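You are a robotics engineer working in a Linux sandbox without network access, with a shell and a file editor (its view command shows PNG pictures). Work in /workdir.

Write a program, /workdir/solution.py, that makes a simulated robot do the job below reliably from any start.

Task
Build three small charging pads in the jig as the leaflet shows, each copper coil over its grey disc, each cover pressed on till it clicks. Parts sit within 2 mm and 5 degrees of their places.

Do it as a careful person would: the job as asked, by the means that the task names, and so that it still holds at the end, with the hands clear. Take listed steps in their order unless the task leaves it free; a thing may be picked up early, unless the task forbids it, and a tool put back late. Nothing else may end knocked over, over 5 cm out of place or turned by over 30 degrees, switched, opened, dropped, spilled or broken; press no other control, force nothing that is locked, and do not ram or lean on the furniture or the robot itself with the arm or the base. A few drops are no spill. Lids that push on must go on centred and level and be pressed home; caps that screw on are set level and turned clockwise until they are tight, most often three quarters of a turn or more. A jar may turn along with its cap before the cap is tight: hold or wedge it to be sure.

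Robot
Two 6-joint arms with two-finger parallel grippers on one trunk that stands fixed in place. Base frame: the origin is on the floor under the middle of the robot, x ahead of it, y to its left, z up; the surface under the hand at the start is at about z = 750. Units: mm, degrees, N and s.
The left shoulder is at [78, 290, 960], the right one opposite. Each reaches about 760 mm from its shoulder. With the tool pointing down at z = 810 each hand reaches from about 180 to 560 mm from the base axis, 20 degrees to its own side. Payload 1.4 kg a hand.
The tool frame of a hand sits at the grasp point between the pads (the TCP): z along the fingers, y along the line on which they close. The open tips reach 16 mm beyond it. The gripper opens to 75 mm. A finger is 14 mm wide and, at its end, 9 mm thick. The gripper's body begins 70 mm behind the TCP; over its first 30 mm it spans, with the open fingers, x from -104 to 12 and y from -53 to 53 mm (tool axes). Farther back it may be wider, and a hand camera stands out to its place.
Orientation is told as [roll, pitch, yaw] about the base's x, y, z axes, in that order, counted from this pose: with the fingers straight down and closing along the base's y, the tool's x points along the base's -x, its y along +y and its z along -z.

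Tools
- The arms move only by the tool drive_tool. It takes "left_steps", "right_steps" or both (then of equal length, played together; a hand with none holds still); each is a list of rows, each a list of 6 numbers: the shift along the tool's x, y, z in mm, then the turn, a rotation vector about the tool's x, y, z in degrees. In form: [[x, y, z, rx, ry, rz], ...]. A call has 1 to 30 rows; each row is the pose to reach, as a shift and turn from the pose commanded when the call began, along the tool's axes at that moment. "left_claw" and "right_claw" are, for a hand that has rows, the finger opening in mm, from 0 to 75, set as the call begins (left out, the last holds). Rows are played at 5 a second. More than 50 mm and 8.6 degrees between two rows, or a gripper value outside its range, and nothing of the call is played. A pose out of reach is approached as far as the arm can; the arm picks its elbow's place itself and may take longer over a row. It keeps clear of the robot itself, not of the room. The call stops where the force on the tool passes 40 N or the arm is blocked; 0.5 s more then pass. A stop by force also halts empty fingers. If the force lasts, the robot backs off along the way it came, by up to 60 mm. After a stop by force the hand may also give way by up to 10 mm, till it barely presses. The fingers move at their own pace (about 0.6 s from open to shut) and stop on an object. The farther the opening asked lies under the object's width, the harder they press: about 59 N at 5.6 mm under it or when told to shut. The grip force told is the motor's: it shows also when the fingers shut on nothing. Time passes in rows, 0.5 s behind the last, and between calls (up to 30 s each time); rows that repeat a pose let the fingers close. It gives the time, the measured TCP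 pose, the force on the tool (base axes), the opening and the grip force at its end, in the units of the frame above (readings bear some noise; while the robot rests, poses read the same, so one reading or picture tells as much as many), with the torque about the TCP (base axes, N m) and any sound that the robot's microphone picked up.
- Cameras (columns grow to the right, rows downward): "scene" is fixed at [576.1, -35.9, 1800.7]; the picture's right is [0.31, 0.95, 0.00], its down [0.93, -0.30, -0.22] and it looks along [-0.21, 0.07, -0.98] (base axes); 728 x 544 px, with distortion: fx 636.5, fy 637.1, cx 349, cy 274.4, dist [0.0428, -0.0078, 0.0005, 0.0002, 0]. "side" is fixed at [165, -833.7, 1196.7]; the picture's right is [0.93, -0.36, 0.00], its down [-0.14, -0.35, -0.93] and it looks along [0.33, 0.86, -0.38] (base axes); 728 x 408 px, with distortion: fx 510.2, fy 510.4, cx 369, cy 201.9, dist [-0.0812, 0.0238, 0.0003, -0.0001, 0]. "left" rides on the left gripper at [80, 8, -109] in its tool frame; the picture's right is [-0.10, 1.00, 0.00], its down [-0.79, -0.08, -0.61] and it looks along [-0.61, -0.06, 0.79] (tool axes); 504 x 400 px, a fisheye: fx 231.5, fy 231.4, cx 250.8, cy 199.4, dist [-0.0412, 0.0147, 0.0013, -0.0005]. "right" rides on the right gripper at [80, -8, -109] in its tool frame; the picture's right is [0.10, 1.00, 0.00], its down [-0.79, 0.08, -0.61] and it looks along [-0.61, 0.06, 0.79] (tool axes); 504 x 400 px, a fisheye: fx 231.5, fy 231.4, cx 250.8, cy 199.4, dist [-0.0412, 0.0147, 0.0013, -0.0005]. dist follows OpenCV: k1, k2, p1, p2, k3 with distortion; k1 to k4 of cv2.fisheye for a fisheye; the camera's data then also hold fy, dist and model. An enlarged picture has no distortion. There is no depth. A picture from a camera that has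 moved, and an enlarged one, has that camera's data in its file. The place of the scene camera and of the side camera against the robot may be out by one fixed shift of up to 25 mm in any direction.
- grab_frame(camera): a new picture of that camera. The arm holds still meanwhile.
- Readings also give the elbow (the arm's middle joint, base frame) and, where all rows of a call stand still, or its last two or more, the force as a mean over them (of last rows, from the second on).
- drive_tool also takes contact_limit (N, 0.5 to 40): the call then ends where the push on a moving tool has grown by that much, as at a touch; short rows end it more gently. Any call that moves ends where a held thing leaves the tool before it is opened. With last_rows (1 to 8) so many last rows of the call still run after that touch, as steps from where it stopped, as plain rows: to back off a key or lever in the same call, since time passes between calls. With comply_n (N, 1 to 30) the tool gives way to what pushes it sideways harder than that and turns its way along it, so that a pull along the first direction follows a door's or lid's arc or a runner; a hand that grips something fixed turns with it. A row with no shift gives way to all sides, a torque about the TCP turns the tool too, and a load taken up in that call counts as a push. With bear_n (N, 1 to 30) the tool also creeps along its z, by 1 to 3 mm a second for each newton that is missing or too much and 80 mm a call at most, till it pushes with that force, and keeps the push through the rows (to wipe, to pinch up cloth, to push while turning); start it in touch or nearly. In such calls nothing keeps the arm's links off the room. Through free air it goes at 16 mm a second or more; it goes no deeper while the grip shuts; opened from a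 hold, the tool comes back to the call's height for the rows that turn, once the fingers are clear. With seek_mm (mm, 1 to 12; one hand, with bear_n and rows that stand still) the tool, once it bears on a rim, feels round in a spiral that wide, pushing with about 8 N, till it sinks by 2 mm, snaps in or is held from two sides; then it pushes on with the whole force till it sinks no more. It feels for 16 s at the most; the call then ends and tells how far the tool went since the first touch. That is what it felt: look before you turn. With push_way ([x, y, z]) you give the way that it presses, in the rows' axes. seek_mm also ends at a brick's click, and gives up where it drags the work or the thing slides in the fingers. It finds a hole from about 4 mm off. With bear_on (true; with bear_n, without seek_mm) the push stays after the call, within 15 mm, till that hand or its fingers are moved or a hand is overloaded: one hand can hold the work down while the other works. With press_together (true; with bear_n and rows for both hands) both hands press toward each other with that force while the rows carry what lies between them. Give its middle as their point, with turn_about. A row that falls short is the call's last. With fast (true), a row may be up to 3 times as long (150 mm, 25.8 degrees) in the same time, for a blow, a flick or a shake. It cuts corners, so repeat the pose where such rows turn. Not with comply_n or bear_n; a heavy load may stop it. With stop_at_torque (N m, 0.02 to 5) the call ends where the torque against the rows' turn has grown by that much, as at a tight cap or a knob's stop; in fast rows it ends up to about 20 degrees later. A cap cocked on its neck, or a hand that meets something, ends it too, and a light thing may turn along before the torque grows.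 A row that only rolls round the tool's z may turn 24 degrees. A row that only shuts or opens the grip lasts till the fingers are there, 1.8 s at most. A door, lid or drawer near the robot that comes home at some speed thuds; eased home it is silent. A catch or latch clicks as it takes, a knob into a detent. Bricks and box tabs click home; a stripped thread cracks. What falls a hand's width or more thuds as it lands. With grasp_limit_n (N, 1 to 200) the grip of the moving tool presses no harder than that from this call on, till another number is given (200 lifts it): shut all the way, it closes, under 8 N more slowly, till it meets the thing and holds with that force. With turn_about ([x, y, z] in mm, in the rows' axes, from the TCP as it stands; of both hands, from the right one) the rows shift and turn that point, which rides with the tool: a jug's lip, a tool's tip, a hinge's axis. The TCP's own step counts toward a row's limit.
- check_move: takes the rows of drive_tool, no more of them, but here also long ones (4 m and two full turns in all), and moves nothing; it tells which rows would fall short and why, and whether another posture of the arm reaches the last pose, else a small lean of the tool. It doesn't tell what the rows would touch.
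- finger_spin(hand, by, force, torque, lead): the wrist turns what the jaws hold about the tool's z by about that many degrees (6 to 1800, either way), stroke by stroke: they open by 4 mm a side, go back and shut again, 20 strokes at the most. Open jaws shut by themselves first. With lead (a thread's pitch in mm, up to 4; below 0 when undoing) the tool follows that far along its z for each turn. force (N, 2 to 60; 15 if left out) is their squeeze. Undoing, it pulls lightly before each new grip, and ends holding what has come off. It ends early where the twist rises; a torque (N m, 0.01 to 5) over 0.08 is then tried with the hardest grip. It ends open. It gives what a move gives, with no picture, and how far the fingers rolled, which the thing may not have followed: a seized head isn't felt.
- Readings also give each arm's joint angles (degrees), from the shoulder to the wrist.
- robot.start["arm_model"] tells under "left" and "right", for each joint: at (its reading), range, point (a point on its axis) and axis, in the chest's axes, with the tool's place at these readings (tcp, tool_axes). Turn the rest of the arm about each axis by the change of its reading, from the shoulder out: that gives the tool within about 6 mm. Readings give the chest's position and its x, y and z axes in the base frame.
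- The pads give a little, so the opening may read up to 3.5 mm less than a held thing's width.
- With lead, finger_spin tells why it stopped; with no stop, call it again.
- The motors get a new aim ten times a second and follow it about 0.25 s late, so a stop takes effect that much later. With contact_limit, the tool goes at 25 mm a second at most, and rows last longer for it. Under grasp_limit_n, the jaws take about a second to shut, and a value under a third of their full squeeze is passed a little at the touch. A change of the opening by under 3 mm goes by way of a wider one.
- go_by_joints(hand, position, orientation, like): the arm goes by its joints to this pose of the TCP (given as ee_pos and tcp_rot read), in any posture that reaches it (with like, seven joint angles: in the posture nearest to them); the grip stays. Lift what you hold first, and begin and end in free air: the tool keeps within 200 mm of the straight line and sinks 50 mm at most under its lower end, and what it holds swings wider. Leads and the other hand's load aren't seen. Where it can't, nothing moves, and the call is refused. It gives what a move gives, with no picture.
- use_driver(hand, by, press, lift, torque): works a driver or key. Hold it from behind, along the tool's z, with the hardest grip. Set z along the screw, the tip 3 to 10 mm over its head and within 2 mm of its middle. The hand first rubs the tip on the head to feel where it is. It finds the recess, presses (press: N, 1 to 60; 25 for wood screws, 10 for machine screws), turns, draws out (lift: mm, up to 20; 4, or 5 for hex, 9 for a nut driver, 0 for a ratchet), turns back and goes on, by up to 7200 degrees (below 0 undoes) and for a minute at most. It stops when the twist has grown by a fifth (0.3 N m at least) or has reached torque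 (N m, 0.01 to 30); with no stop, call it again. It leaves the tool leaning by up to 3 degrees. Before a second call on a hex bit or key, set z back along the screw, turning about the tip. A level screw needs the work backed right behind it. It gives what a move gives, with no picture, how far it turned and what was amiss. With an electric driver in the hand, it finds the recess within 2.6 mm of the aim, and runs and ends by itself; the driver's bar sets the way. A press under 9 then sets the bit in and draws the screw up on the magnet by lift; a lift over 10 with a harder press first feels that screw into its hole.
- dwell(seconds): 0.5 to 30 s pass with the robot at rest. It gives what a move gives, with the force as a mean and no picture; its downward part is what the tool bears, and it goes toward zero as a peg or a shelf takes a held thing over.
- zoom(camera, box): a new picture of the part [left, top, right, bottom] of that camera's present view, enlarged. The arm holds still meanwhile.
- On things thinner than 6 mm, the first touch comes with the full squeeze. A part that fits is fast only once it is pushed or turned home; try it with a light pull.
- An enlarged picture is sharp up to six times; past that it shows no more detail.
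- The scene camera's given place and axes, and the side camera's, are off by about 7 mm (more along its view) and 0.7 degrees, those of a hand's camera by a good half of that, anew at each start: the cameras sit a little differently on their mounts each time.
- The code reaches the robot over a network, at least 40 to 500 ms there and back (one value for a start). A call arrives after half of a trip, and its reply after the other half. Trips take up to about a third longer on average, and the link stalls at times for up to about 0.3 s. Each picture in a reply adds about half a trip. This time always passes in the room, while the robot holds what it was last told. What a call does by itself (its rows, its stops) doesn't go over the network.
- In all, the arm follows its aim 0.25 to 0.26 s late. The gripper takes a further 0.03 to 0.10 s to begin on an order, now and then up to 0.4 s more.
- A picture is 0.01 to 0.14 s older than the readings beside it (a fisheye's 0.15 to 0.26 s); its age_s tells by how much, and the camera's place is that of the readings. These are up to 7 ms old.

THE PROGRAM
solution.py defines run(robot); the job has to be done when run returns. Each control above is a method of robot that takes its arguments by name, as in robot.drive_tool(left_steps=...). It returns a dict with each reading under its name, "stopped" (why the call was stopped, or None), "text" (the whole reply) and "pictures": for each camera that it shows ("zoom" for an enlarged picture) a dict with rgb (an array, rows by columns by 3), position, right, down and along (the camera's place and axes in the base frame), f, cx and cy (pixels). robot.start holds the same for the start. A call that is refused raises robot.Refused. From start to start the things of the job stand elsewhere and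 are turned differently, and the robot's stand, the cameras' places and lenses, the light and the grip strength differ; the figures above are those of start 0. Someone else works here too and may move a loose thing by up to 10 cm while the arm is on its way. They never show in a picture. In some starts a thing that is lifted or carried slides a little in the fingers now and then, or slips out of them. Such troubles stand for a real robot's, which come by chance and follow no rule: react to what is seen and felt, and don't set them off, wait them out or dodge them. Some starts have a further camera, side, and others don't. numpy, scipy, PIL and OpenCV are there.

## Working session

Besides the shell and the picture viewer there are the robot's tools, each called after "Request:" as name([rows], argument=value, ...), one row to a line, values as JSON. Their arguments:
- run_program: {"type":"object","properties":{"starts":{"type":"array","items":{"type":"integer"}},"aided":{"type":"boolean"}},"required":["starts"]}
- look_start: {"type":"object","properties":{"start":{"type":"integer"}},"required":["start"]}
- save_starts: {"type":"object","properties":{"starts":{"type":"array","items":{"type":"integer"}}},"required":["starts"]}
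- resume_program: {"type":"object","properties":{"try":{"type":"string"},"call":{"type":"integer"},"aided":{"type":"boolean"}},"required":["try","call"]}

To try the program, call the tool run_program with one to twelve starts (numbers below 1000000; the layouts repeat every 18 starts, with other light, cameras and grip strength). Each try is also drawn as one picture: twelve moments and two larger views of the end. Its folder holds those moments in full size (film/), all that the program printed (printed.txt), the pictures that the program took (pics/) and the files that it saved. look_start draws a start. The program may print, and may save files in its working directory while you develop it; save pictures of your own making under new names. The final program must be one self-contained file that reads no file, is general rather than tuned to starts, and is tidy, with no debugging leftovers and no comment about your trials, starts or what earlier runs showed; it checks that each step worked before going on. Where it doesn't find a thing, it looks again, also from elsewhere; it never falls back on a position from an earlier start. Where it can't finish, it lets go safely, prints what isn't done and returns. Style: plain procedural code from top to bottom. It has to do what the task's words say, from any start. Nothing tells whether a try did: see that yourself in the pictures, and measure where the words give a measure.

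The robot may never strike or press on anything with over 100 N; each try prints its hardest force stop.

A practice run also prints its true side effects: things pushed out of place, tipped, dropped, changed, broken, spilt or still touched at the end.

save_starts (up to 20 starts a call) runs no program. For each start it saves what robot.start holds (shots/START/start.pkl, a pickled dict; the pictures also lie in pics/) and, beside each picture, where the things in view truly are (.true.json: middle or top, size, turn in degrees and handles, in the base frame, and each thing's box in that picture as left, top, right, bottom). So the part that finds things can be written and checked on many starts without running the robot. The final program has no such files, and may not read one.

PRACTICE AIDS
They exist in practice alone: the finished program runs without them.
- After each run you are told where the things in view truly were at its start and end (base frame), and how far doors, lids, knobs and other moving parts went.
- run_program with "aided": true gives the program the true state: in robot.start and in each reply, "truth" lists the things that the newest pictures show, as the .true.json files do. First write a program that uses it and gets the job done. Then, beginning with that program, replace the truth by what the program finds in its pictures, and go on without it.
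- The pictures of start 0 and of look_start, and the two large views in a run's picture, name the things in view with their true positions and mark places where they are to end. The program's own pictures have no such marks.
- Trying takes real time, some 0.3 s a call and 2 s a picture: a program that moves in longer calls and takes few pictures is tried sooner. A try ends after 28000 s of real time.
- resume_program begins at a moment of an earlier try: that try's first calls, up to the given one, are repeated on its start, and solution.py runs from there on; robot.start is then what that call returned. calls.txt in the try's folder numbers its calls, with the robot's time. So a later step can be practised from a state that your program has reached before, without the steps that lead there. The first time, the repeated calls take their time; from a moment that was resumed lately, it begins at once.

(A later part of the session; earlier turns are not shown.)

View /workdir/m0.png

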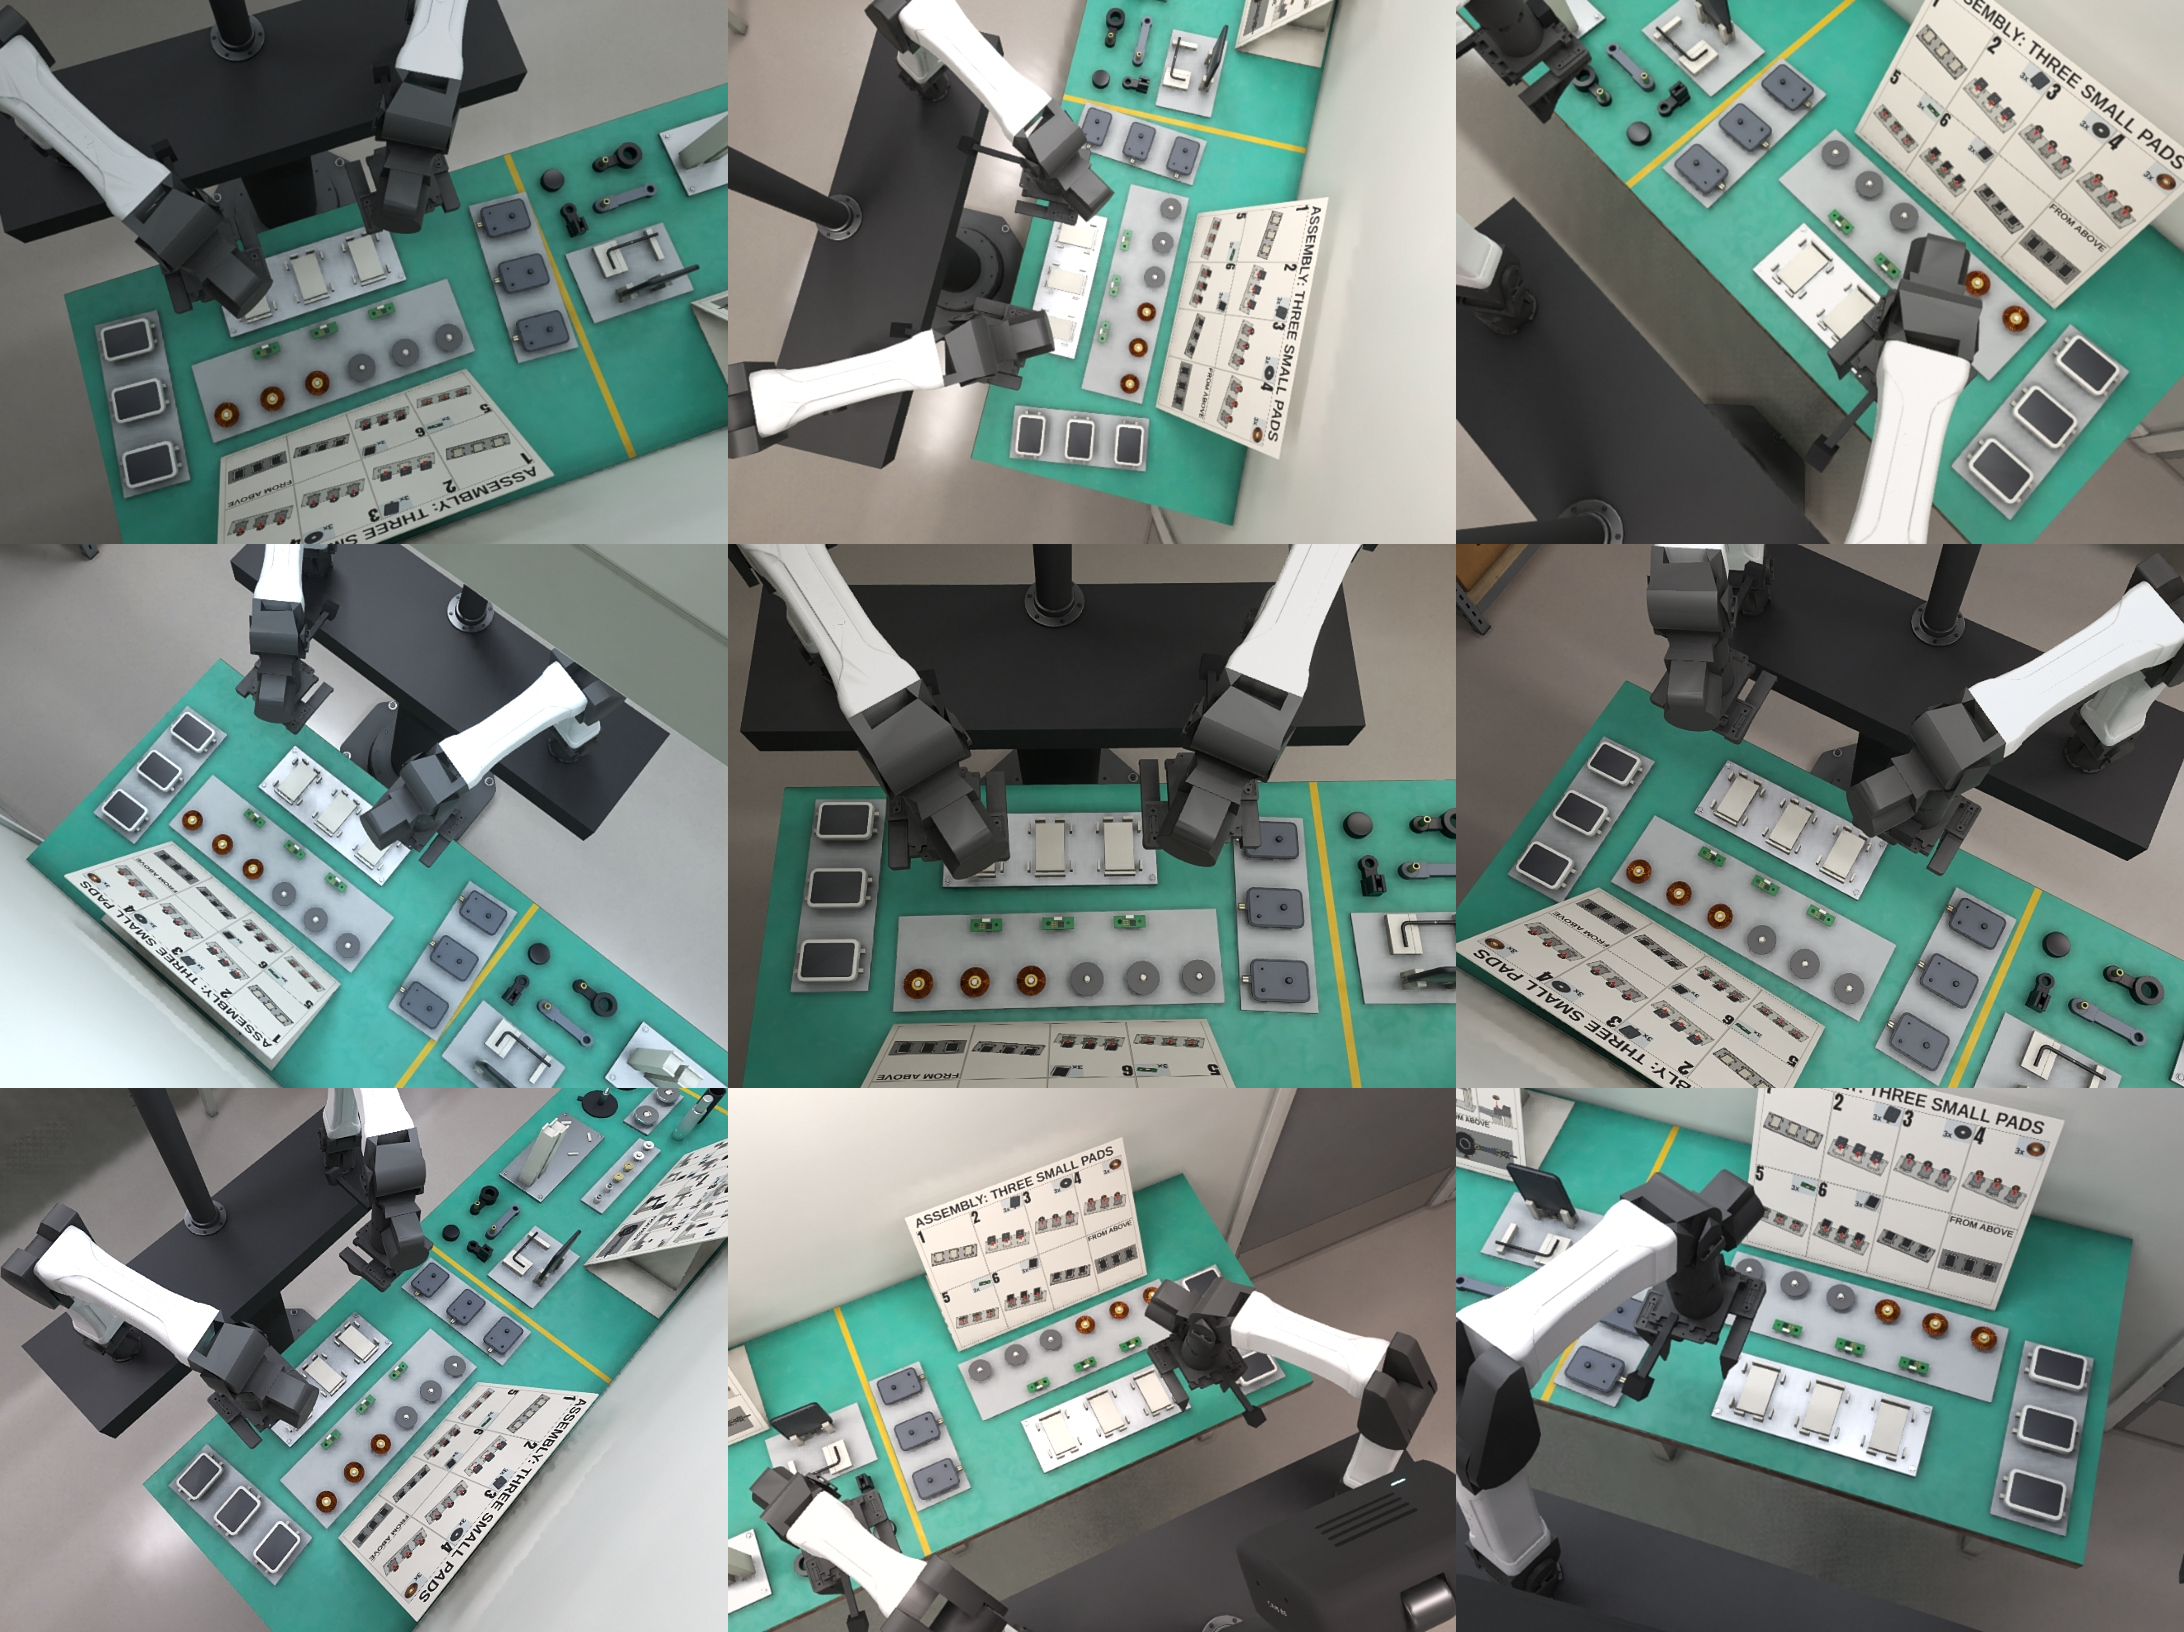

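```bash
cd /workdir; cat > solution.py <<'E'
import numpy as np
from PIL import Image
def run(robot):
    def z(cam, box, name):
        r = robot.zoom(camera=cam, box=box)
        p = r['pictures']['zoom']
        print(name, p['rgb'].shape, {k:v for k,v in p.items() if k!='rgb'})
        Image.fromarray(p['rgb']).save(name+'.png')
    r = robot.go_by_joints(hand='left', position=[260,460,970], orientation=[0,0,0])
    print(r['text'], list(r['pictures']))
    z('scene',[290,0,610,230],'leaf')
    z('scene',[290,10,410,100],'l1')
    z('scene',[360,10,480,100],'l2')
    z('scene',[430,20,550,110],'l3')
    z('scene',[490,40,610,130],'l4')
    z('scene',[280,80,400,170],'l5')
    z('scene',[340,90,460,180],'l6')
    z('scene',[400,110,520,200],'l7')
    z('scene',[470,120,590,210],'l8')
    z('scene',[250,260,370,350],'jig1')
    z('scene',[250,255,490,435],'jig')
    z('scene',[80,235,200,325],'shell')
    z('scene',[560,290,680,380],'cover')
    z('scene',[300,180,420,270],'pegs')
    z('scene',[420,200,540,290],'pegs2')
E
```

```text
(no output)
```

Request:
run_program(starts=[8])

```text
start 8: the program ran to its end; ended at 16 s after 16 calls; force stops 0; side effects: none; picture: runs/002_start8/film.png
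truly, at the start (base frame, mm): bottom shell middle [366.0, 376.0, 771.0], turned -5.0 degrees; ferrite disc middle [596.0, 218.0, 767.0], turned -91.0 degrees; copper coil middle [592.0, -10.0, 767.0], turned -91.0 degrees; circuit board middle [517.0, 129.0, 768.0], turned -91.0 degrees; bottom shell middle [466.0, 367.0, 771.0], turned -5.0 degrees; ferrite disc middle [595.0, 142.0, 767.0], turned -91.0 degrees; copper coil middle [590.0, -86.0, 767.0], turned -91.0 degrees; circuit board middle [515.0, 29.0, 768.0], turned -91.0 degrees; bottom shell middle [565.0, 357.0, 771.0], turned -5.0 degrees; ferrite disc middle [593.0, 66.0, 767.0], turned -91.0 degrees; copper coil middle [589.0, -162.0, 767.0], turned -91.0 degrees; circuit board middle [514.0, -71.0, 768.0], turned -91.0 degrees; top cover middle [371.0, -277.0, 771.0], turned 0.0 degrees; top cover middle [471.0, -277.0, 771.0], turned 0.0 degrees; top cover middle [571.0, -277.0, 771.0], turned 0.0 degrees; shell board middle [466.0, 373.0, 758.0], turned -95.0 degrees
truly, at the end (base frame, mm): bottom shell middle [366.0, 376.0, 771.0], turned -5.0 degrees; ferrite disc middle [596.0, 218.0, 767.0], turned -91.0 degrees; copper coil middle [592.0, -10.0, 767.0], turned -91.0 degrees; circuit board middle [517.0, 129.0, 768.0], turned -91.0 degrees; bottom shell middle [466.0, 367.0, 771.0], turned -5.0 degrees; ferrite disc middle [595.0, 142.0, 767.0], turned -91.0 degrees; copper coil middle [590.0, -86.0, 767.0], turned -91.0 degrees; circuit board middle [515.0, 29.0, 768.0], turned -91.0 degrees; bottom shell middle [565.0, 357.0, 771.0], turned -5.0 degrees; ferrite disc middle [593.0, 66.0, 767.0], turned -91.0 degrees; copper coil middle [589.0, -162.0, 767.0], turned -91.0 degrees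; circuit board middle [514.0, -71.0, 768.0], turned -91.0 degrees; top cover middle [371.0, -277.0, 771.0], turned 0.0 degrees; top cover middle [471.0, -277.0, 771.0], turned 0.0 degrees; top cover middle [571.0, -277.0, 771.0], turned 0.0 degrees; post cap middle [375.0, 495.0, 757.0], turned -90.0 degrees
51.1,  -40.7, 1763.6]), 'right': array([ 0.2795, -0.9601,  0.    ]), 'down': array([-0.8745, -0.2546, -0.4129]), 'along': array([ 0.3964,  0.1154, -0.9108]), 'f': 4485.3, 'cx': 418.3, 'cy': 1174.4, 'age_s': 0.106}
l6 (543, 728, 3) {'position': array([  51.1,  -40.7, 1763.6]), 'right': array([ 0.2795, -0.9601,  0.    ]), 'down': array([-0.8745, -0.2546, -0.4129]), 'along': array([ 0.3964,  0.1154, -0.9108]), 'f': 4477.1, 'cx': 55.9, 'cy': 1112.4, 'age_s': 0.093}
l7 (543, 728, 3) {'position': array([  51.1,  -40.7, 1763.6]), 'right': array([ 0.2795, -0.9601,  0.    ]), 'down': array([-0.8745, -0.2546, -0.4129]), 'along': array([ 0.3964,  0.1154, -0.9108]), 'f': 4473.0, 'cx': -305.4, 'cy': 990.9, 'age_s': 0.102}
l8 (543, 728, 3) {'position': array([  51.1,  -40.7, 1763.6]), 'right': array([ 0.2795, -0.9601,  0.    ]), 'down': array([-0.8745, -0.2546, -0.4129]), 'along': array([ 0.3964,  0.1154, -0.9108]), 'f': 4473.0, 'cx': -725.9, 'cy': 930.2, 'age_s': 0.082}
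jig1 (543, 728, 3) {'position': array([  51.1,  -40.7, 1763.6]), 'right': array([ 0.2795, -0.9601,  0.    ]), 'down': array([-0.8745, -0.2546, -0.4129]), 'along': array([ 0.3964,  0.1154, -0.9108]), 'f': 4468.9, 'cx': 599.2, 'cy': 87.0, 'age_s': 0.095}
jig (543, 728, 3) {'position': array([  51.1,  -40.7, 1763.6]), 'right': array([ 0.2795, -0.9601,  0.    ]), 'down': array([-0.8745, -0.2546, -0.4129]), 'along': array([ 0.3964,  0.1154, -0.9108]), 'f': 2238.5, 'cx': 300.6, 'cy': 58.5, 'age_s': 0.082}
shell (543, 728, 3) {'position': array([  51.1,  -40.7, 1763.6]), 'right': array([ 0.2795, -0.9601,  0.    ]), 'down': array([-0.8745, -0.2546, -0.4129]), 'along': array([ 0.3964,  0.1154, -0.9108]), 'f': 4477.1, 'cx': 1623.7, 'cy': 237.7, 'age_s': 0.115}
cover (543, 728, 3) {'position': array([  51.1,  -40.7, 1763.6]), 'right': array([ 0.2795, -0.9601,  0.    ]), 'down': array([-0.8745, -0.2546, -0.4129]), 'along': array([ 0.3964,  0.1154, -0.9108]), 'f': 4481.2, 'cx': -1266.3, 'cy': -93.4, 'age_s': 0.101}
pegs (543, 728, 3) {'position': array([  51.1,  -40.7, 1763.6]), 'right': array([ 0.2795, -0.9601,  0.    ]), 'down': array([-0.8745, -0.2546, -0.4129]), 'along': array([ 0.3964,  0.1154, -0.9108]), 'f': 4468.9, 'cx': 297.5, 'cy': 569.0, 'age_s': 0.084}
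pegs2 (543, 728, 3) {'position': array([  51.1,  -40.7, 1763.6]), 'right': array([ 0.2795, -0.9601,  0.    ]), 'down': array([-0.8745, -0.2546, -0.4129]), 'along': array([ 0.3964,  0.1154, -0.9108]), 'f': 4468.9, 'cx': -425.4, 'cy': 448.7, 'age_s': 0.097}
```

```bash
cd /workdir/runs/002_start8; ls . pics film; head -30 printed.txt; cat calls.txt; cat > /workdir/mont.py <<'E'
import sys
from PIL import Image, ImageDraw
def mont(files,out,cols=2,scale=1.0):
    ims=[Image.open(f).convert('RGB') for f in files]
    if scale!=1: ims=[i.resize((int(i.width*scale),int(i.height*scale)),Image.LANCZOS) for i in ims]
    w=max(i.width for i in ims);h=max(i.height for i in ims)
    W=Image.new('RGB',(w*cols,h*((len(ims)+cols-1)//cols)))
    for k,i in enumerate(ims):
        ImageDraw.Draw(i).text((3,3),files[k].split('/')[-1],fill=(255,255,0))
        W.paste(i,(w*(k%cols),h*(k//cols)))
    W.save(out)
if __name__=='__main__':
    mont(sys.argv[4:],sys.argv[1],int(sys.argv[2]),float(sys.argv[3]))
E
python3 /workdir/mont.py /workdir/a.png 2 1 l1.png l2.png l3.png l4.png;python3 /workdir/mont.py /workdir/b.png 2 1 l5.png l6.png l7.png l8.png; python3 /workdir/mont.py /workdir/c.png 2 1 jig1.png jig.png shell.png cover.png pegs.png pegs2.png
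```

```text
.:
calls.txt
cover.png
film
film.png
jig.png
jig1.png
l1.png
l2.png
l3.png
l4.png
l5.png
l6.png
l7.png
l8.png
leaf.png
pegs.png
pegs2.png
pics
printed.txt
shell.png
solution.py

film:
00_0s.png
01_0s.png
02_6s.png
03_6s.png
04_6s.png
05_6s.png
06_12s.png
07_12s.png
08_12s.png
09_12s.png
10_16s.png
11_16s.png

pics:
000_left.json
000_left.png
000_right.json
000_right.png
000_scene.json
000_scene.png
000_side.json
000_side.png
002_zoom.json
002_zoom.png
003_zoom.json
003_zoom.png
004_zoom.json
004_zoom.png
005_zoom.json
005_zoom.png
006_zoom.json
006_zoom.png
008_zoom.json
008_zoom.png
009_zoom.json
009_zoom.png
010_zoom.json
010_zoom.png
011_zoom.json
011_zoom.png
012_zoom.json
012_zoom.png
013_zoom.json
013_zoom.png
015_zoom.json
015_zoom.png
016_zoom.json
016_zoom.png
017_zoom.json
017_zoom.png
018_zoom.json
018_zoom.png
time: 1.6
left_ee_pos: [262.4, 462.4, 969.5]
left_tcp_rot: [0.7, 0.5, 2.4]
left_contact_force: [4.7, 2.6, 1.5]
left_torque: [0.03, 0.03, 0.01]
left_gripper_width: 74.9
left_gripper_force: 0.0
left_joint angles: [-33.2, 5.3, 0.0, 101.5, 73.2, 90.8, -30.8]
left_elbow: [95.9, 324.6, 1220.7]
right_ee_pos: [273.2, -441.8, 964.6]
right_tcp_rot: [-0.1, 0.9, -0.6]
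right_contact_force: [0.7, 0.8, 0.8]
right_torque: [-0.04, 0.02, 0.01]
right_gripper_width: 75.1
right_gripper_force: 0.1
right_joint angles: [-28.7, 5.5, 0.0, 102.5, 72.7, 90.5, -28.1]
right_elbow: [98.1, -318.6, 1223.5]
chest position: [-0.2, -0.1, 960.0]
chest axes: [[1.0, 0.0001, 0.0], [-0.0001, 1.0, 0.0], [0.0, 0.0, 1.0]] []
leaf (543, 728, 3) {'position': array([  51.1,  -40.7, 1763.6]), 'right': array([ 0.2795, -0.9601,  0.    ]), 'down': array([-0.8745, -0.2546, -0.4129]), 'along': array([ 0.3964,  0.1154, -0.9108]), 'f': 1690.5, 'cx': 134.6, 'cy': 633.3, 'age_s': 0.06}
l1 (543, 728, 3) {'position': array([  51.1,  -40.7, 1763.6]), 'right': array([ 0.2795, -0.9601,  0.    ]), 'down': array([-0.8745, -0.2546, -0.4129]), 'along': array([ 0.3964,  0.1154, -0.9108]), 'f': 4497.2, 'cx': 357.9, 'cy': 1598.9, 'age_s': 0.06}
l2 (543, 728, 3) {'position': array([  51.1,  -40.7, 1763.6]), 'right': array([ 0.2795, -0.9601,  0.    ]), 'down': array([-0.8745, -0.2546, -0.4129]), 'along': array([ 0.3964,  0.1154, -0.9108]), 'f': 4497.8, 'cx': -66.3, 'cy': 1598.3, 'age_s': 0.063}
l3 (543, 728, 3) {'position': array([  51.1,  -40.7, 1763.6]), 'right': array([ 0.2795, -0.9601,  0.    ]), 'down': array([-0.8745, -0.2546, -0.4129]), 'along': array([ 0.3964,  0.1154, -0.9108]), 'f': 4489.5, 'cx': -487.3, 'cy': 1534.8, 'age_s': 0.083}
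l4 (543, 728, 3) {'position': array([  51.1,  -40.7, 1763.6]), 'right': array([ 0.2795, -0.9601,  0.    ]), 'down': array([-0.8745, -0.2546, -0.4129]), 'along': array([ 0.3964,  0.1154, -0.9108]), 'f': 4481.2, 'cx': -845.9, 'cy': 1411.3, 'age_s': 0.076}
l5 (543, 728, 3) {'position': array([  51.1,  -40.7, 1763.6]), 'right': array([ 0.2795, -0.9601,  0.    ]), 'down': array([-0.8745, -0.2546, -0.4129]), 'along': array([ 0.3964,  0.1154, -0.9108]), 'f': 4485.3, 'cx': 418.3, 'cy': 1174.4, 'age_s': 0.106}
l6 (543, 728, 3) {'position': array([  51.1,  -40.7, 1763.6]), 'right': array([ 0.2795, -0.9601,  0.    ]), 'down': array([-0.8745, -0.2546, -0.4129]), 'along': array([ 0.3964,  0.1154, -0.9108]), 'f': 4477.1, 'cx': 55.9, 'cy': 1112.4, 'age_s': 0.093}
l7 (543, 728, 3) {'position': array([  51.1,  -40.7, 1763.6]), 'right': array([ 0.2795, -0.9601,  0.    ]), 'down': array([-0.8745, -0.2546, -0.4129]), 'along': array([ 0.3964,  0.1154, -0.9108]), 'f': 4473.0, 'cx': -305.4, 'cy': 990.9, 'age_s': 0.102}
l8 (543, 728, 3) {'position': array([  51.1,  -40.7, 1763.6]), 'right': array([ 0.2795, -0.9601,  0.    ]), 'down': array([-0.8745, -0.2546, -0.4129]), 'along': array([ 0.3964,  0.1154, -0.9108]), 'f': 4473.0, 'cx': -725.9, 'cy': 930.2, 'age_s': 0.082}
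jig1 (543, 728, 3) {'position': array([  51.1,  -40.7, 1763.6]), 'right': array([ 0.2795, -0.9601,  0.    ]), 'down': array([-0.8745, -0.2546, -0.4129]), 'along': array([ 0.3964,  0.1154, -0.9108]), 'f': 4468.9, 'cx': 599.2, 'cy': 87.0, 'age_s': 0.095}
jig (543, 728, 3) {'position': array([  51.1,  -40.7, 1763.6]), 'right': array([ 0.2795, -0.9601,  0.    ]), 'down': array([-0.8745, -0.2546, -0.4129]), 'along': array([ 0.3964,  0.1154, -0.9108]), 'f': 2238.5, 'cx': 300.6, 'cy': 58.5, 'age_s': 0.082}
1 1.6 s go_by_joints
2 2.1 s zoom
3 3.0 s zoom
4 3.9 s zoom
5 4.8 s zoom
6 5.7 s zoom
7 6.6 s zoom
8 7.6 s zoom
9 8.7 s zoom
10 9.6 s zoom
11 10.5 s zoom
12 11.5 s zoom
13 12.5 s zoom
14 13.5 s zoom
15 14.4 s zoom
16 15.3 s zoom
```

View /workdir/a.png

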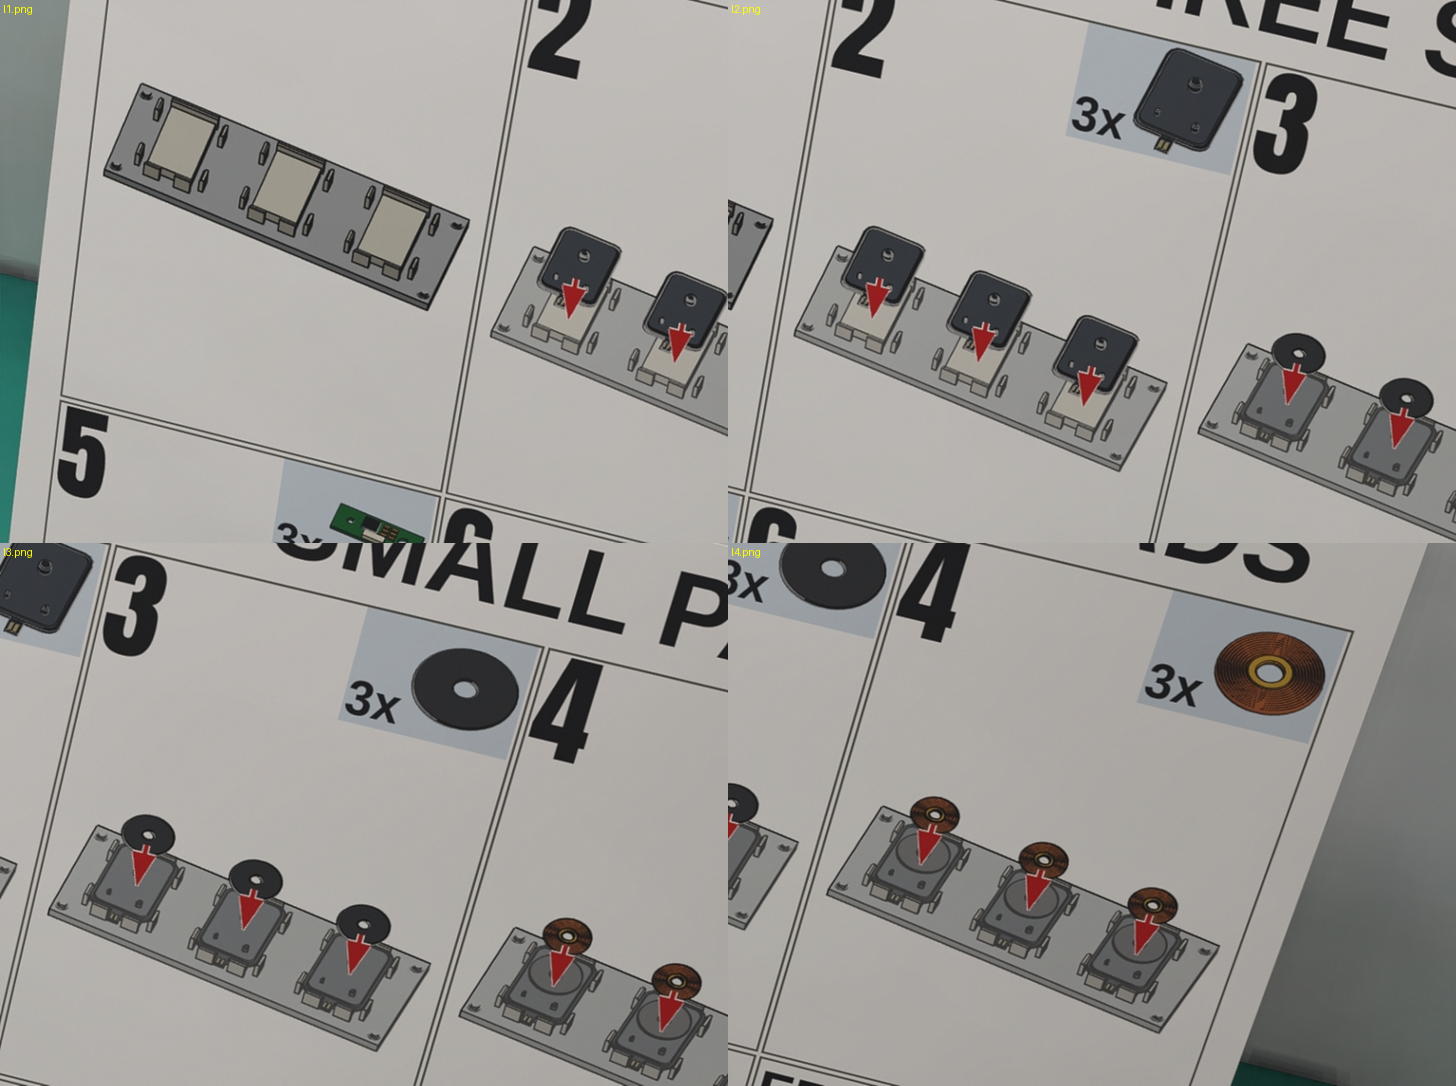

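View /workdir/b.png

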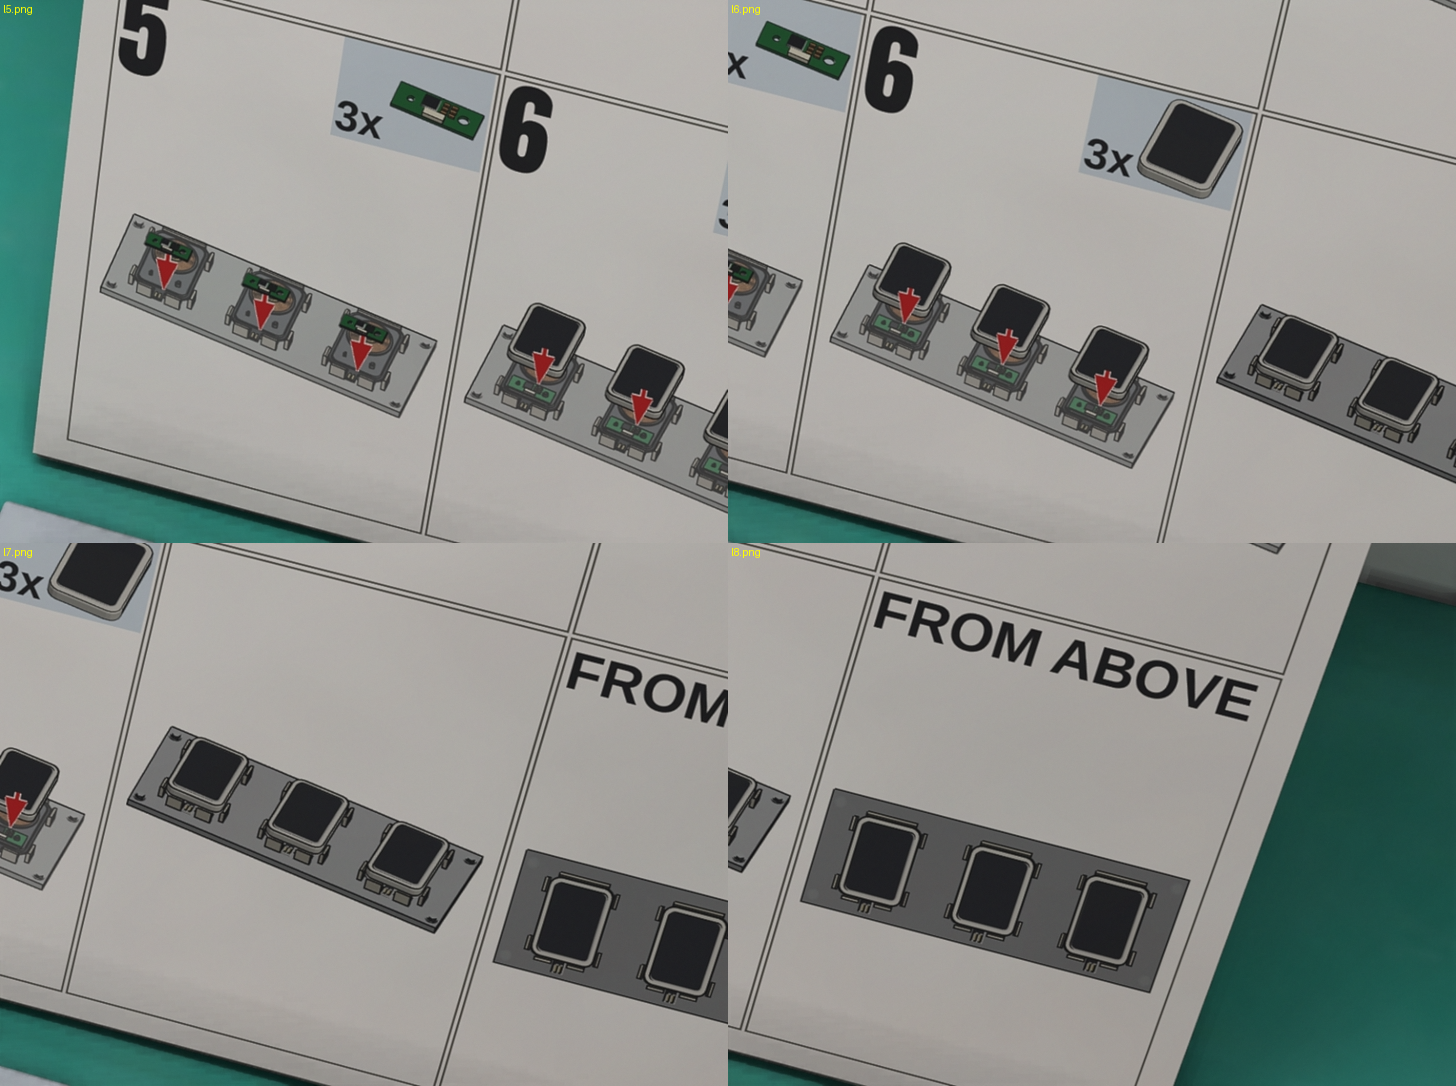

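View /workdir/c.png

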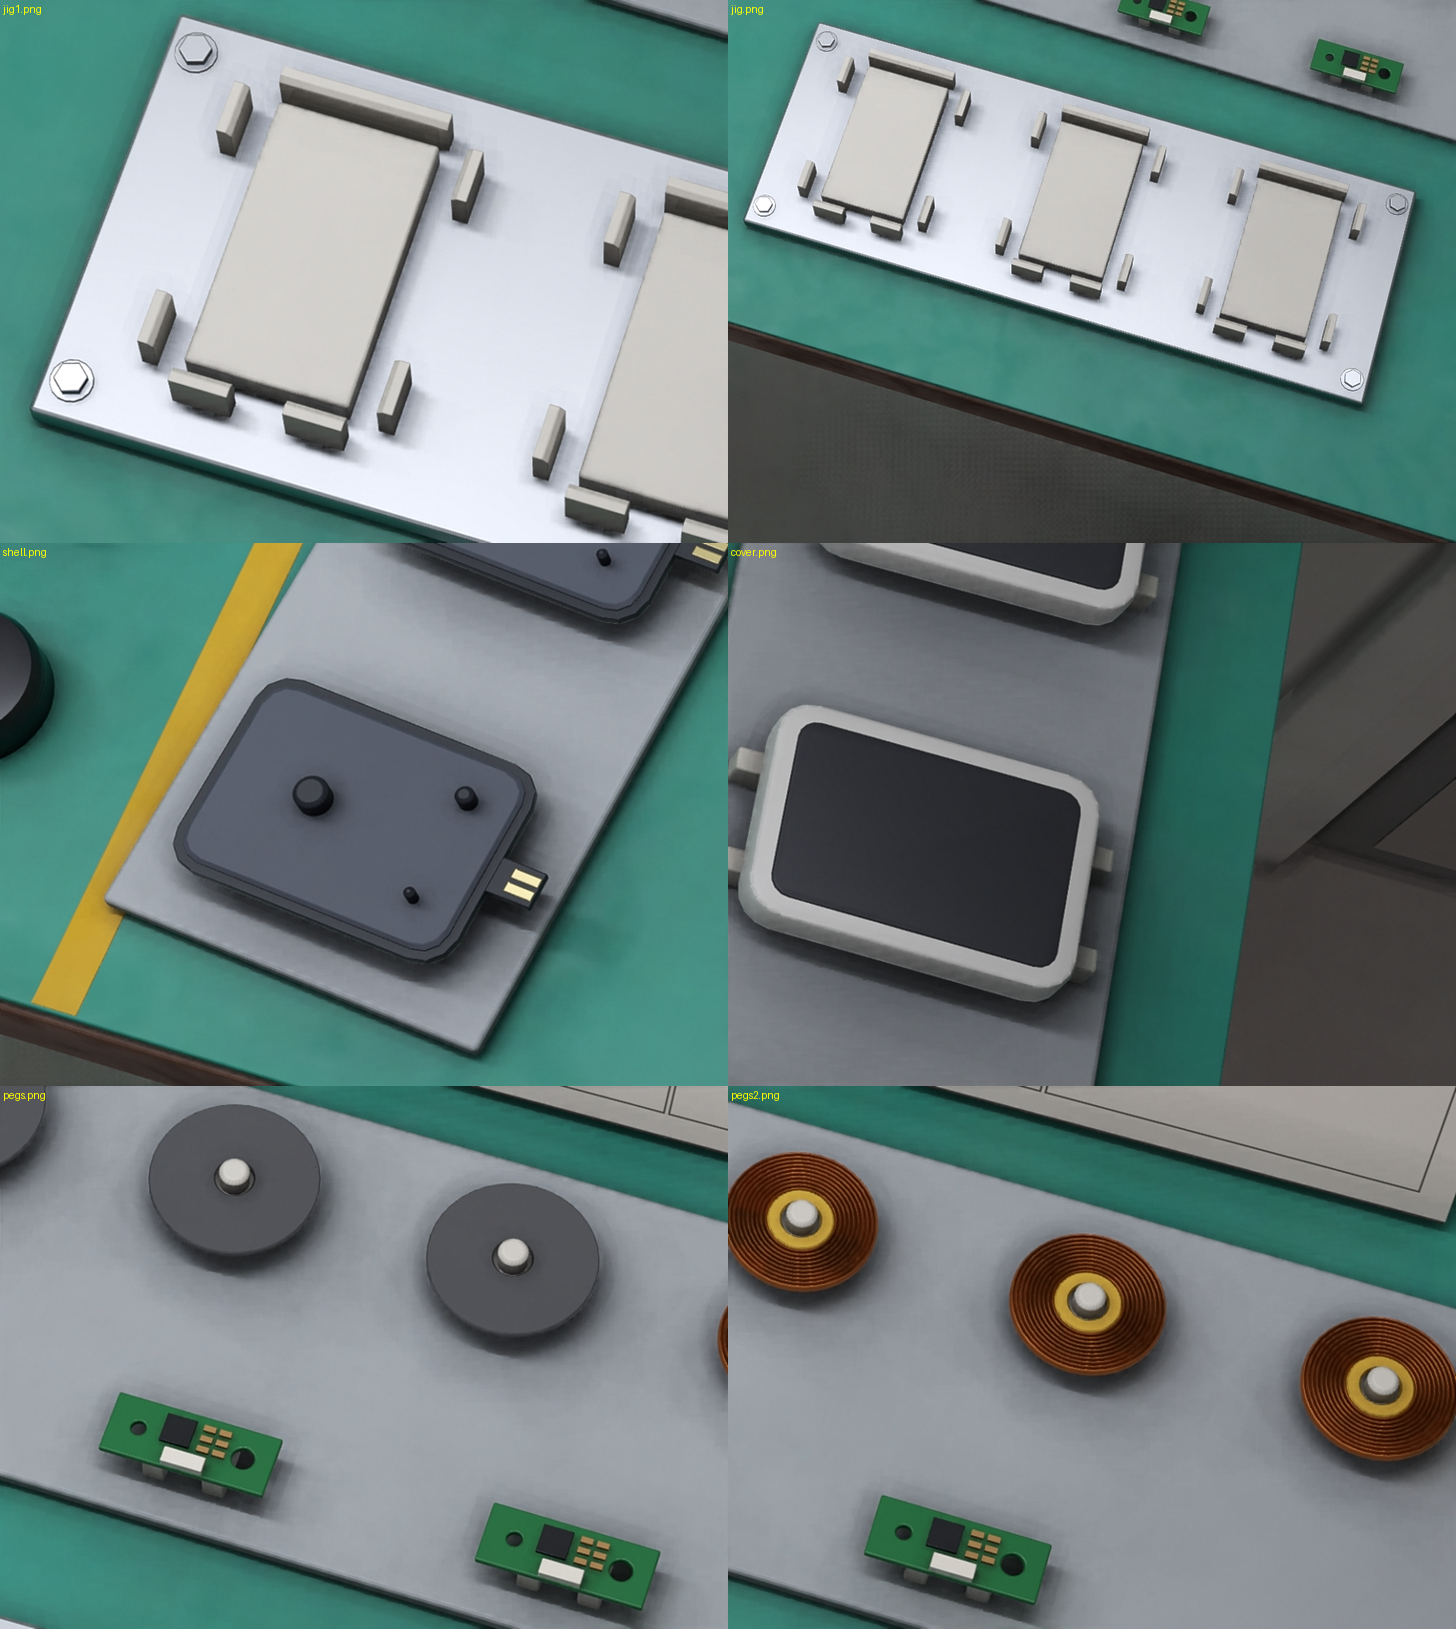

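```bash
mkdir -p /workdir/dev; cd /workdir
cat > dev/base.py <<'E'
import numpy as np, pickle
from PIL import Image
from scipy.spatial.transform import Rotation as Rot
R0 = np.diag([-1.,1.,-1.])
CMD = {}
LOG = []
def rpy(a): return Rot.from_euler('xyz', a, degrees=True).as_matrix() @ R0
def to_rpy(R): return Rot.from_matrix(R @ R0).as_euler('xyz', degrees=True)
def pose(p, R):
    T = np.eye(4); T[:3,:3] = R; T[:3,3] = p; return T
def rd(r, h): return pose(r[h+'_ee_pos'], rpy(r[h+'_tcp_rot']))
def slim(r): return {k:v for k,v in r.items() if k not in ('pictures','text')}
def jump(robot, h, p, a):
    r = robot.go_by_joints(hand=h, position=list(map(float,p)), orientation=list(map(float,a)))
    CMD[h] = pose(p, rpy(a)); LOG.append(('jump',h,CMD[h].copy(),slim(r))); return r
def path(robot, h, Ts, claw=None, **kw):
    rows=[]
    for T in Ts:
        D = np.linalg.inv(CMD[h]) @ T
        rows.append([float(x) for x in np.r_[D[:3,3], Rot.from_matrix(D[:3,:3]).as_rotvec(degrees=True)]])
    a = {h+'_steps': rows}
    if claw is not None: a[h+'_claw'] = claw
    r = robot.drive_tool(**a, **kw)
    CMD[h] = Ts[-1].copy(); LOG.append(('path',h,CMD[h].copy(),slim(r)))
    if r['stopped']: print('STOP', r['stopped'])
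    return r
def line(A, B, step=30, ang=7):
    w = Rot.from_matrix(A[:3,:3].T @ B[:3,:3]).as_rotvec()
    n = int(max(1, np.ceil(np.linalg.norm(B[:3,3]-A[:3,3])/step), np.ceil(np.degrees(np.linalg.norm(w))/ang)))
    return [pose(A[:3,3]+(B[:3,3]-A[:3,3])*k/n, A[:3,:3] @ Rot.from_rotvec(w*k/n).as_matrix()) for k in range(1,n+1)]
def go(robot, h, p, a, claw=None, step=30, hold=0, **kw):
    B = pose(p, rpy(a))
    return path(robot, h, line(CMD[h], B, step)+[B]*hold, claw, **kw)
def snap(robot, cam, box, name):
    r = robot.zoom(camera=cam, box=[float(b) for b in box]) if box is not None else robot.grab_frame(camera=cam)
    p = list(r['pictures'].values())[0]
    Image.fromarray(p['rgb']).save(name+'.png')
    pickle.dump((p, slim(r), dict(CMD)), open(name+'.pkl','wb'))
    return r
def proj(c, P):
    d = np.asarray(P,float)-c['position']; z = d@c['along']
    return np.array([c['cx']+c['f']*(d@c['right'])/z, c['cy']+c['f']*(d@c['down'])/z])
def boxat(c, P, w):
    u = proj(c,P); H,W = c['rgb'].shape[:2]; h = w*H/W
    u = np.clip(u,[w/2,h/2],[W-w/2,H-h/2])
    return [u[0]-w/2,u[1]-h/2,u[0]+w/2,u[1]+h/2]
E
cat dev/base.py > solution.py; cat >> solution.py <<'E'
def run(robot):
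    side = robot.start['pictures']['side']
    r = jump(robot,'left',[300,400,950],[0,0,0])
    r = jump(robot,'right',[330,-200,850],[0,0,0])
    r = go(robot,'right',[330,-200,830],[0,0,0])
    print(r['text'], list(r), list(r['pictures']), r.get('truth'))
    snap(robot,'side',boxat(side,[330,-200,890],200),'s1')
    snap(robot,'side',boxat(side,[340,-200,840],120),'s2')
    r=snap(robot,'right',None,'h0')
    print(r.get('truth'))
    r=snap(robot,'right',[0,0,504,400],'h1'); print({k:(v if k!='rgb' else v.shape) for k,v in r['pictures']['zoom'].items()})
    r=snap(robot,'right',[126,100,378,300],'h2'); print({k:(v if k!='rgb' else v.shape) for k,v in r['pictures']['zoom'].items()})
    r = go(robot,'right',[330,-200,830],[0,0,0],claw=20,hold=3)
    snap(robot,'side',boxat(side,[340,-200,840],120),'s3')
    r=snap(robot,'right',[126,100,378,300],'h3')
    r=snap(robot,'right',[210,140,294,207],'h4'); print({k:(v if k!='rgb' else v.shape) for k,v in r['pictures']['zoom'].items()})
    r = go(robot,'right',[330,-260,850],[0,0,-70],claw=56,hold=3)
    snap(robot,'side',boxat(side,[330,-260,870],120),'s4')
    r = go(robot,'right',[400,-300,850],[0,0,-90],claw=0,hold=3)
    snap(robot,'side',boxat(side,[400,-300,870],120),'s5')
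    for x in (570,585,595,605,630,660):
        D=np.linalg.inv(CMD['right'])@pose([x,-300,782],rpy([0,0,-90]))
        r=robot.check_move(right_steps=[[*map(float,D[:3,3]),0,0,0]])
        print(x,r['text'])
    print(r.keys())
E
```

```text
(no output)
```

Request:
run_program(starts=[0], aided=true)

```text
start 0: the program ran to its end; ended at 13 s after 22 calls; force stops 0; side effects: none; picture: runs/003_start0/film.png
truly, at the start (base frame, mm): bottom shell middle [365.0, 333.0, 771.0], turned -4.0 degrees; ferrite disc middle [526.0, 177.0, 767.0], turned -90.0 degrees; copper coil middle [528.0, -51.0, 767.0], turned -90.0 degrees; circuit board middle [450.0, 86.0, 768.0], turned -90.0 degrees; bottom shell middle [465.0, 326.0, 771.0], turned -4.0 degrees; ferrite disc middle [527.0, 101.0, 767.0], turned -90.0 degrees; copper coil middle [529.0, -127.0, 767.0], turned -90.0 degrees; circuit board middle [451.0, -14.0, 768.0], turned -90.0 degrees; bottom shell middle [565.0, 320.0, 771.0], turned -4.0 degrees; ferrite disc middle [527.0, 25.0, 767.0], turned -90.0 degrees; copper coil middle [529.0, -203.0, 767.0], turned -90.0 degrees; circuit board middle [452.0, -114.0, 768.0], turned -90.0 degrees; top cover middle [364.0, -322.0, 771.0], turned -4.0 degrees; top cover middle [463.0, -329.0, 771.0], turned -4.0 degrees; top cover middle [563.0, -336.0, 771.0], turned -4.0 degrees; peg board middle [498.0, -14.0, 761.0], turned -90.0 degrees
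truly, at the end (base frame, mm): bottom shell middle [365.0, 333.0, 771.0], turned -4.0 degrees; ferrite disc middle [526.0, 177.0, 767.0], turned -90.0 degrees; copper coil middle [528.0, -51.0, 767.0], turned -90.0 degrees; circuit board middle [450.0, 86.0, 768.0], turned -90.0 degrees; bottom shell middle [465.0, 326.0, 771.0], turned -4.0 degrees; ferrite disc middle [527.0, 101.0, 767.0], turned -90.0 degrees; copper coil middle [529.0, -127.0, 767.0], turned -90.0 degrees; circuit board middle [451.0, -14.0, 768.0], turned -90.0 degrees; bottom shell middle [565.0, 320.0, 771.0], turned -4.0 degrees; ferrite disc middle [527.0, 25.0, 767.0], turned -90.0 degrees; copper coil middle [529.0, -203.0, 767.0], turned -90.0 degrees; circuit board middle [452.0, -114.0, 768.0], turned -90.0 degrees; top cover middle [364.0, -322.0, 771.0], turned -4.0 degrees; top cover middle [463.0, -329.0, 771.0], turned -4.0 degrees; top cover middle [563.0, -336.0, 771.0], turned -4.0 degrees; cover board middle [463.0, -330.0, 758.0], turned -94.0 degrees
 [766.0, 771.0]}, {'name': 'top cover', 'centre': [364.0, -322.0, 771.0], 'size': [56.0, 78.0, 10.0], 'yaw': -4.0, 'tilt': 0, 'foot_top_z': [766.0, 776.0]}, {'name': 'top cover', 'centre': [463.0, -329.0, 771.0], 'size': [56.0, 78.0, 10.0], 'yaw': -4.0, 'tilt': 0, 'foot_top_z': [766.0, 776.0]}, {'name': 'top cover', 'centre': [563.0, -336.0, 771.0], 'size': [56.0, 78.0, 10.0], 'yaw': -4.0, 'tilt': 0, 'foot_top_z': [766.0, 776.0]}, {'name': 'post cap', 'centre': [325.0, 445.0, 757.0], 'size': [39.0, 39.0, 15.0], 'yaw': -90.0, 'tilt': 0, 'foot_top_z': [750.0, 765.0]}]
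{'position': array([ 250.6, -208. ,  946. ]), 'right': array([-0.0868,  0.9962,  0.0085]), 'down': array([0.7804, 0.0627, 0.6221]), 'along': array([ 0.6192,  0.0606, -0.7829]), 'f': 117.5, 'cx': 251.8, 'cy': 251.8, 'age_s': 0.16, 'rgb': (504, 504, 3)}
{'position': array([ 250.6, -208. ,  946. ]), 'right': array([-0.0868,  0.9962,  0.0084]), 'down': array([0.7804, 0.0627, 0.622 ]), 'along': array([ 0.6191,  0.0606, -0.783 ]), 'f': 376.2, 'cx': 248.8, 'cy': 250.3, 'age_s': 0.156, 'rgb': (504, 504, 3)}
{'position': array([ 250.4, -207.9,  946. ]), 'right': array([-0.0875,  0.9962,  0.0077]), 'down': array([0.7812, 0.0638, 0.621 ]), 'along': array([ 0.6181,  0.0603, -0.7838]), 'f': 1336.8, 'cx': 244.1, 'cy': 407.9, 'age_s': 0.173, 'rgb': (504, 504, 3)}
570 every row is in reach
585 every row is in reach
595 right hand would fall short: row 1 (row 1: the arm can't take that pose from this posture; short by 5.0 mm and 0.0 degrees; no clear posture reaches the last pose from here; it does with the tool turned by [11.0, -11.0, 0.0] degrees about the base axes)
605 right hand would fall short: row 1 (row 1: the arm can't take that pose from this posture; short by 16.0 mm and 0.0 degrees; no clear posture reaches the last pose from here; it does with the tool turned by [11.0, -11.0, 0.0] degrees about the base axes)
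630 right hand would fall short: row 1 (row 1: the arm can't take that pose from this posture; short by 43.0 mm and 0.0 degrees; no clear posture reaches the last pose from here; it does with the tool turned by [0.0, -15.0, 0.0] degrees about the base axes)
660 right hand would fall short: row 1 (row 1: the arm can't take that pose from this posture; short by 75.0 mm and 0.0 degrees; no clear posture reaches the last pose from here; it does with the tool turned by [0.0, -30.0, 0.0] degrees about the base axes)
dict_keys(['stopped', 'text', 'right hand would fall short', 'truth', 'pictures'])
```

```bash
cd /workdir/runs/003_start0; head -20 printed.txt | cut -c1-300; python3 /workdir/mont.py /workdir/a.png 2 1 s1.png s2.png s3.png s4.png s5.png;python3 /workdir/mont.py /workdir/b.png 3 1 h0.png h1.png h2.png h3.png h4.png; cat calls.txt
```

```text
time: 3.2
left_ee_pos: [300.2, 400.4, 948.3]
left_tcp_rot: [-0.2, 1.0, 0.6]
left_contact_force: [6.5, 1.5, 2.1]
left_torque: [0.0, 0.05, 0.08]
left_gripper_width: 75.1
left_gripper_force: 0.0
left_joint angles: [-19.5, 7.8, 0.0, 103.7, 69.5, 90.1, -18.9]
left_elbow: [111.6, 319.3, 1221.7]
right_ee_pos: [329.6, -199.5, 836.0]
right_tcp_rot: [0.4, -0.1, -0.7]
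right_contact_force: [0.4, -1.0, 2.4]
right_torque: [0.04, 0.1, -0.05]
right_gripper_width: 75.1
right_gripper_force: 0.0
right_joint angles: [17.5, 20.6, 0.0, 114.4, 44.8, 89.7, 18.2]
right_elbow: [168.0, -263.6, 1206.9]
right joints allow a turn about the tool's z of: [100.0, -140.0]
chest position: [0.1, 0.1, 960.1]
chest axes: [[1.0, 0.0, 0.0], [0.0, 1.0, 0.0], [0.0, 0.0, 1.0]] ['stopped', 'text', 'time', 'left_ee_pos', 'left_tcp_rot', 'left_contact_force', 'left_torque', 'left_gripper_width', 'left_gripper_force', 'left_joint angles', 'left_elbow', 'right_ee_pos', 'right_tcp_rot', 'right_contact_force', 'righ
1 1.4 s go_by_joints
2 2.4 s go_by_joints
3 3.2 s drive_tool
4 3.2 s zoom
5 3.5 s zoom
6 3.7 s grab_frame
7 3.9 s zoom
8 4.1 s zoom
9 5.9 s drive_tool
10 5.9 s zoom
11 6.2 s zoom
12 6.5 s zoom
13 10.0 s drive_tool
14 10.1 s zoom
15 12.0 s drive_tool
16 12.1 s zoom
17 12.3 s check_move
18 12.4 s check_move
19 12.4 s check_move
20 12.5 s check_move
21 12.6 s check_move
22 12.6 s check_move
```

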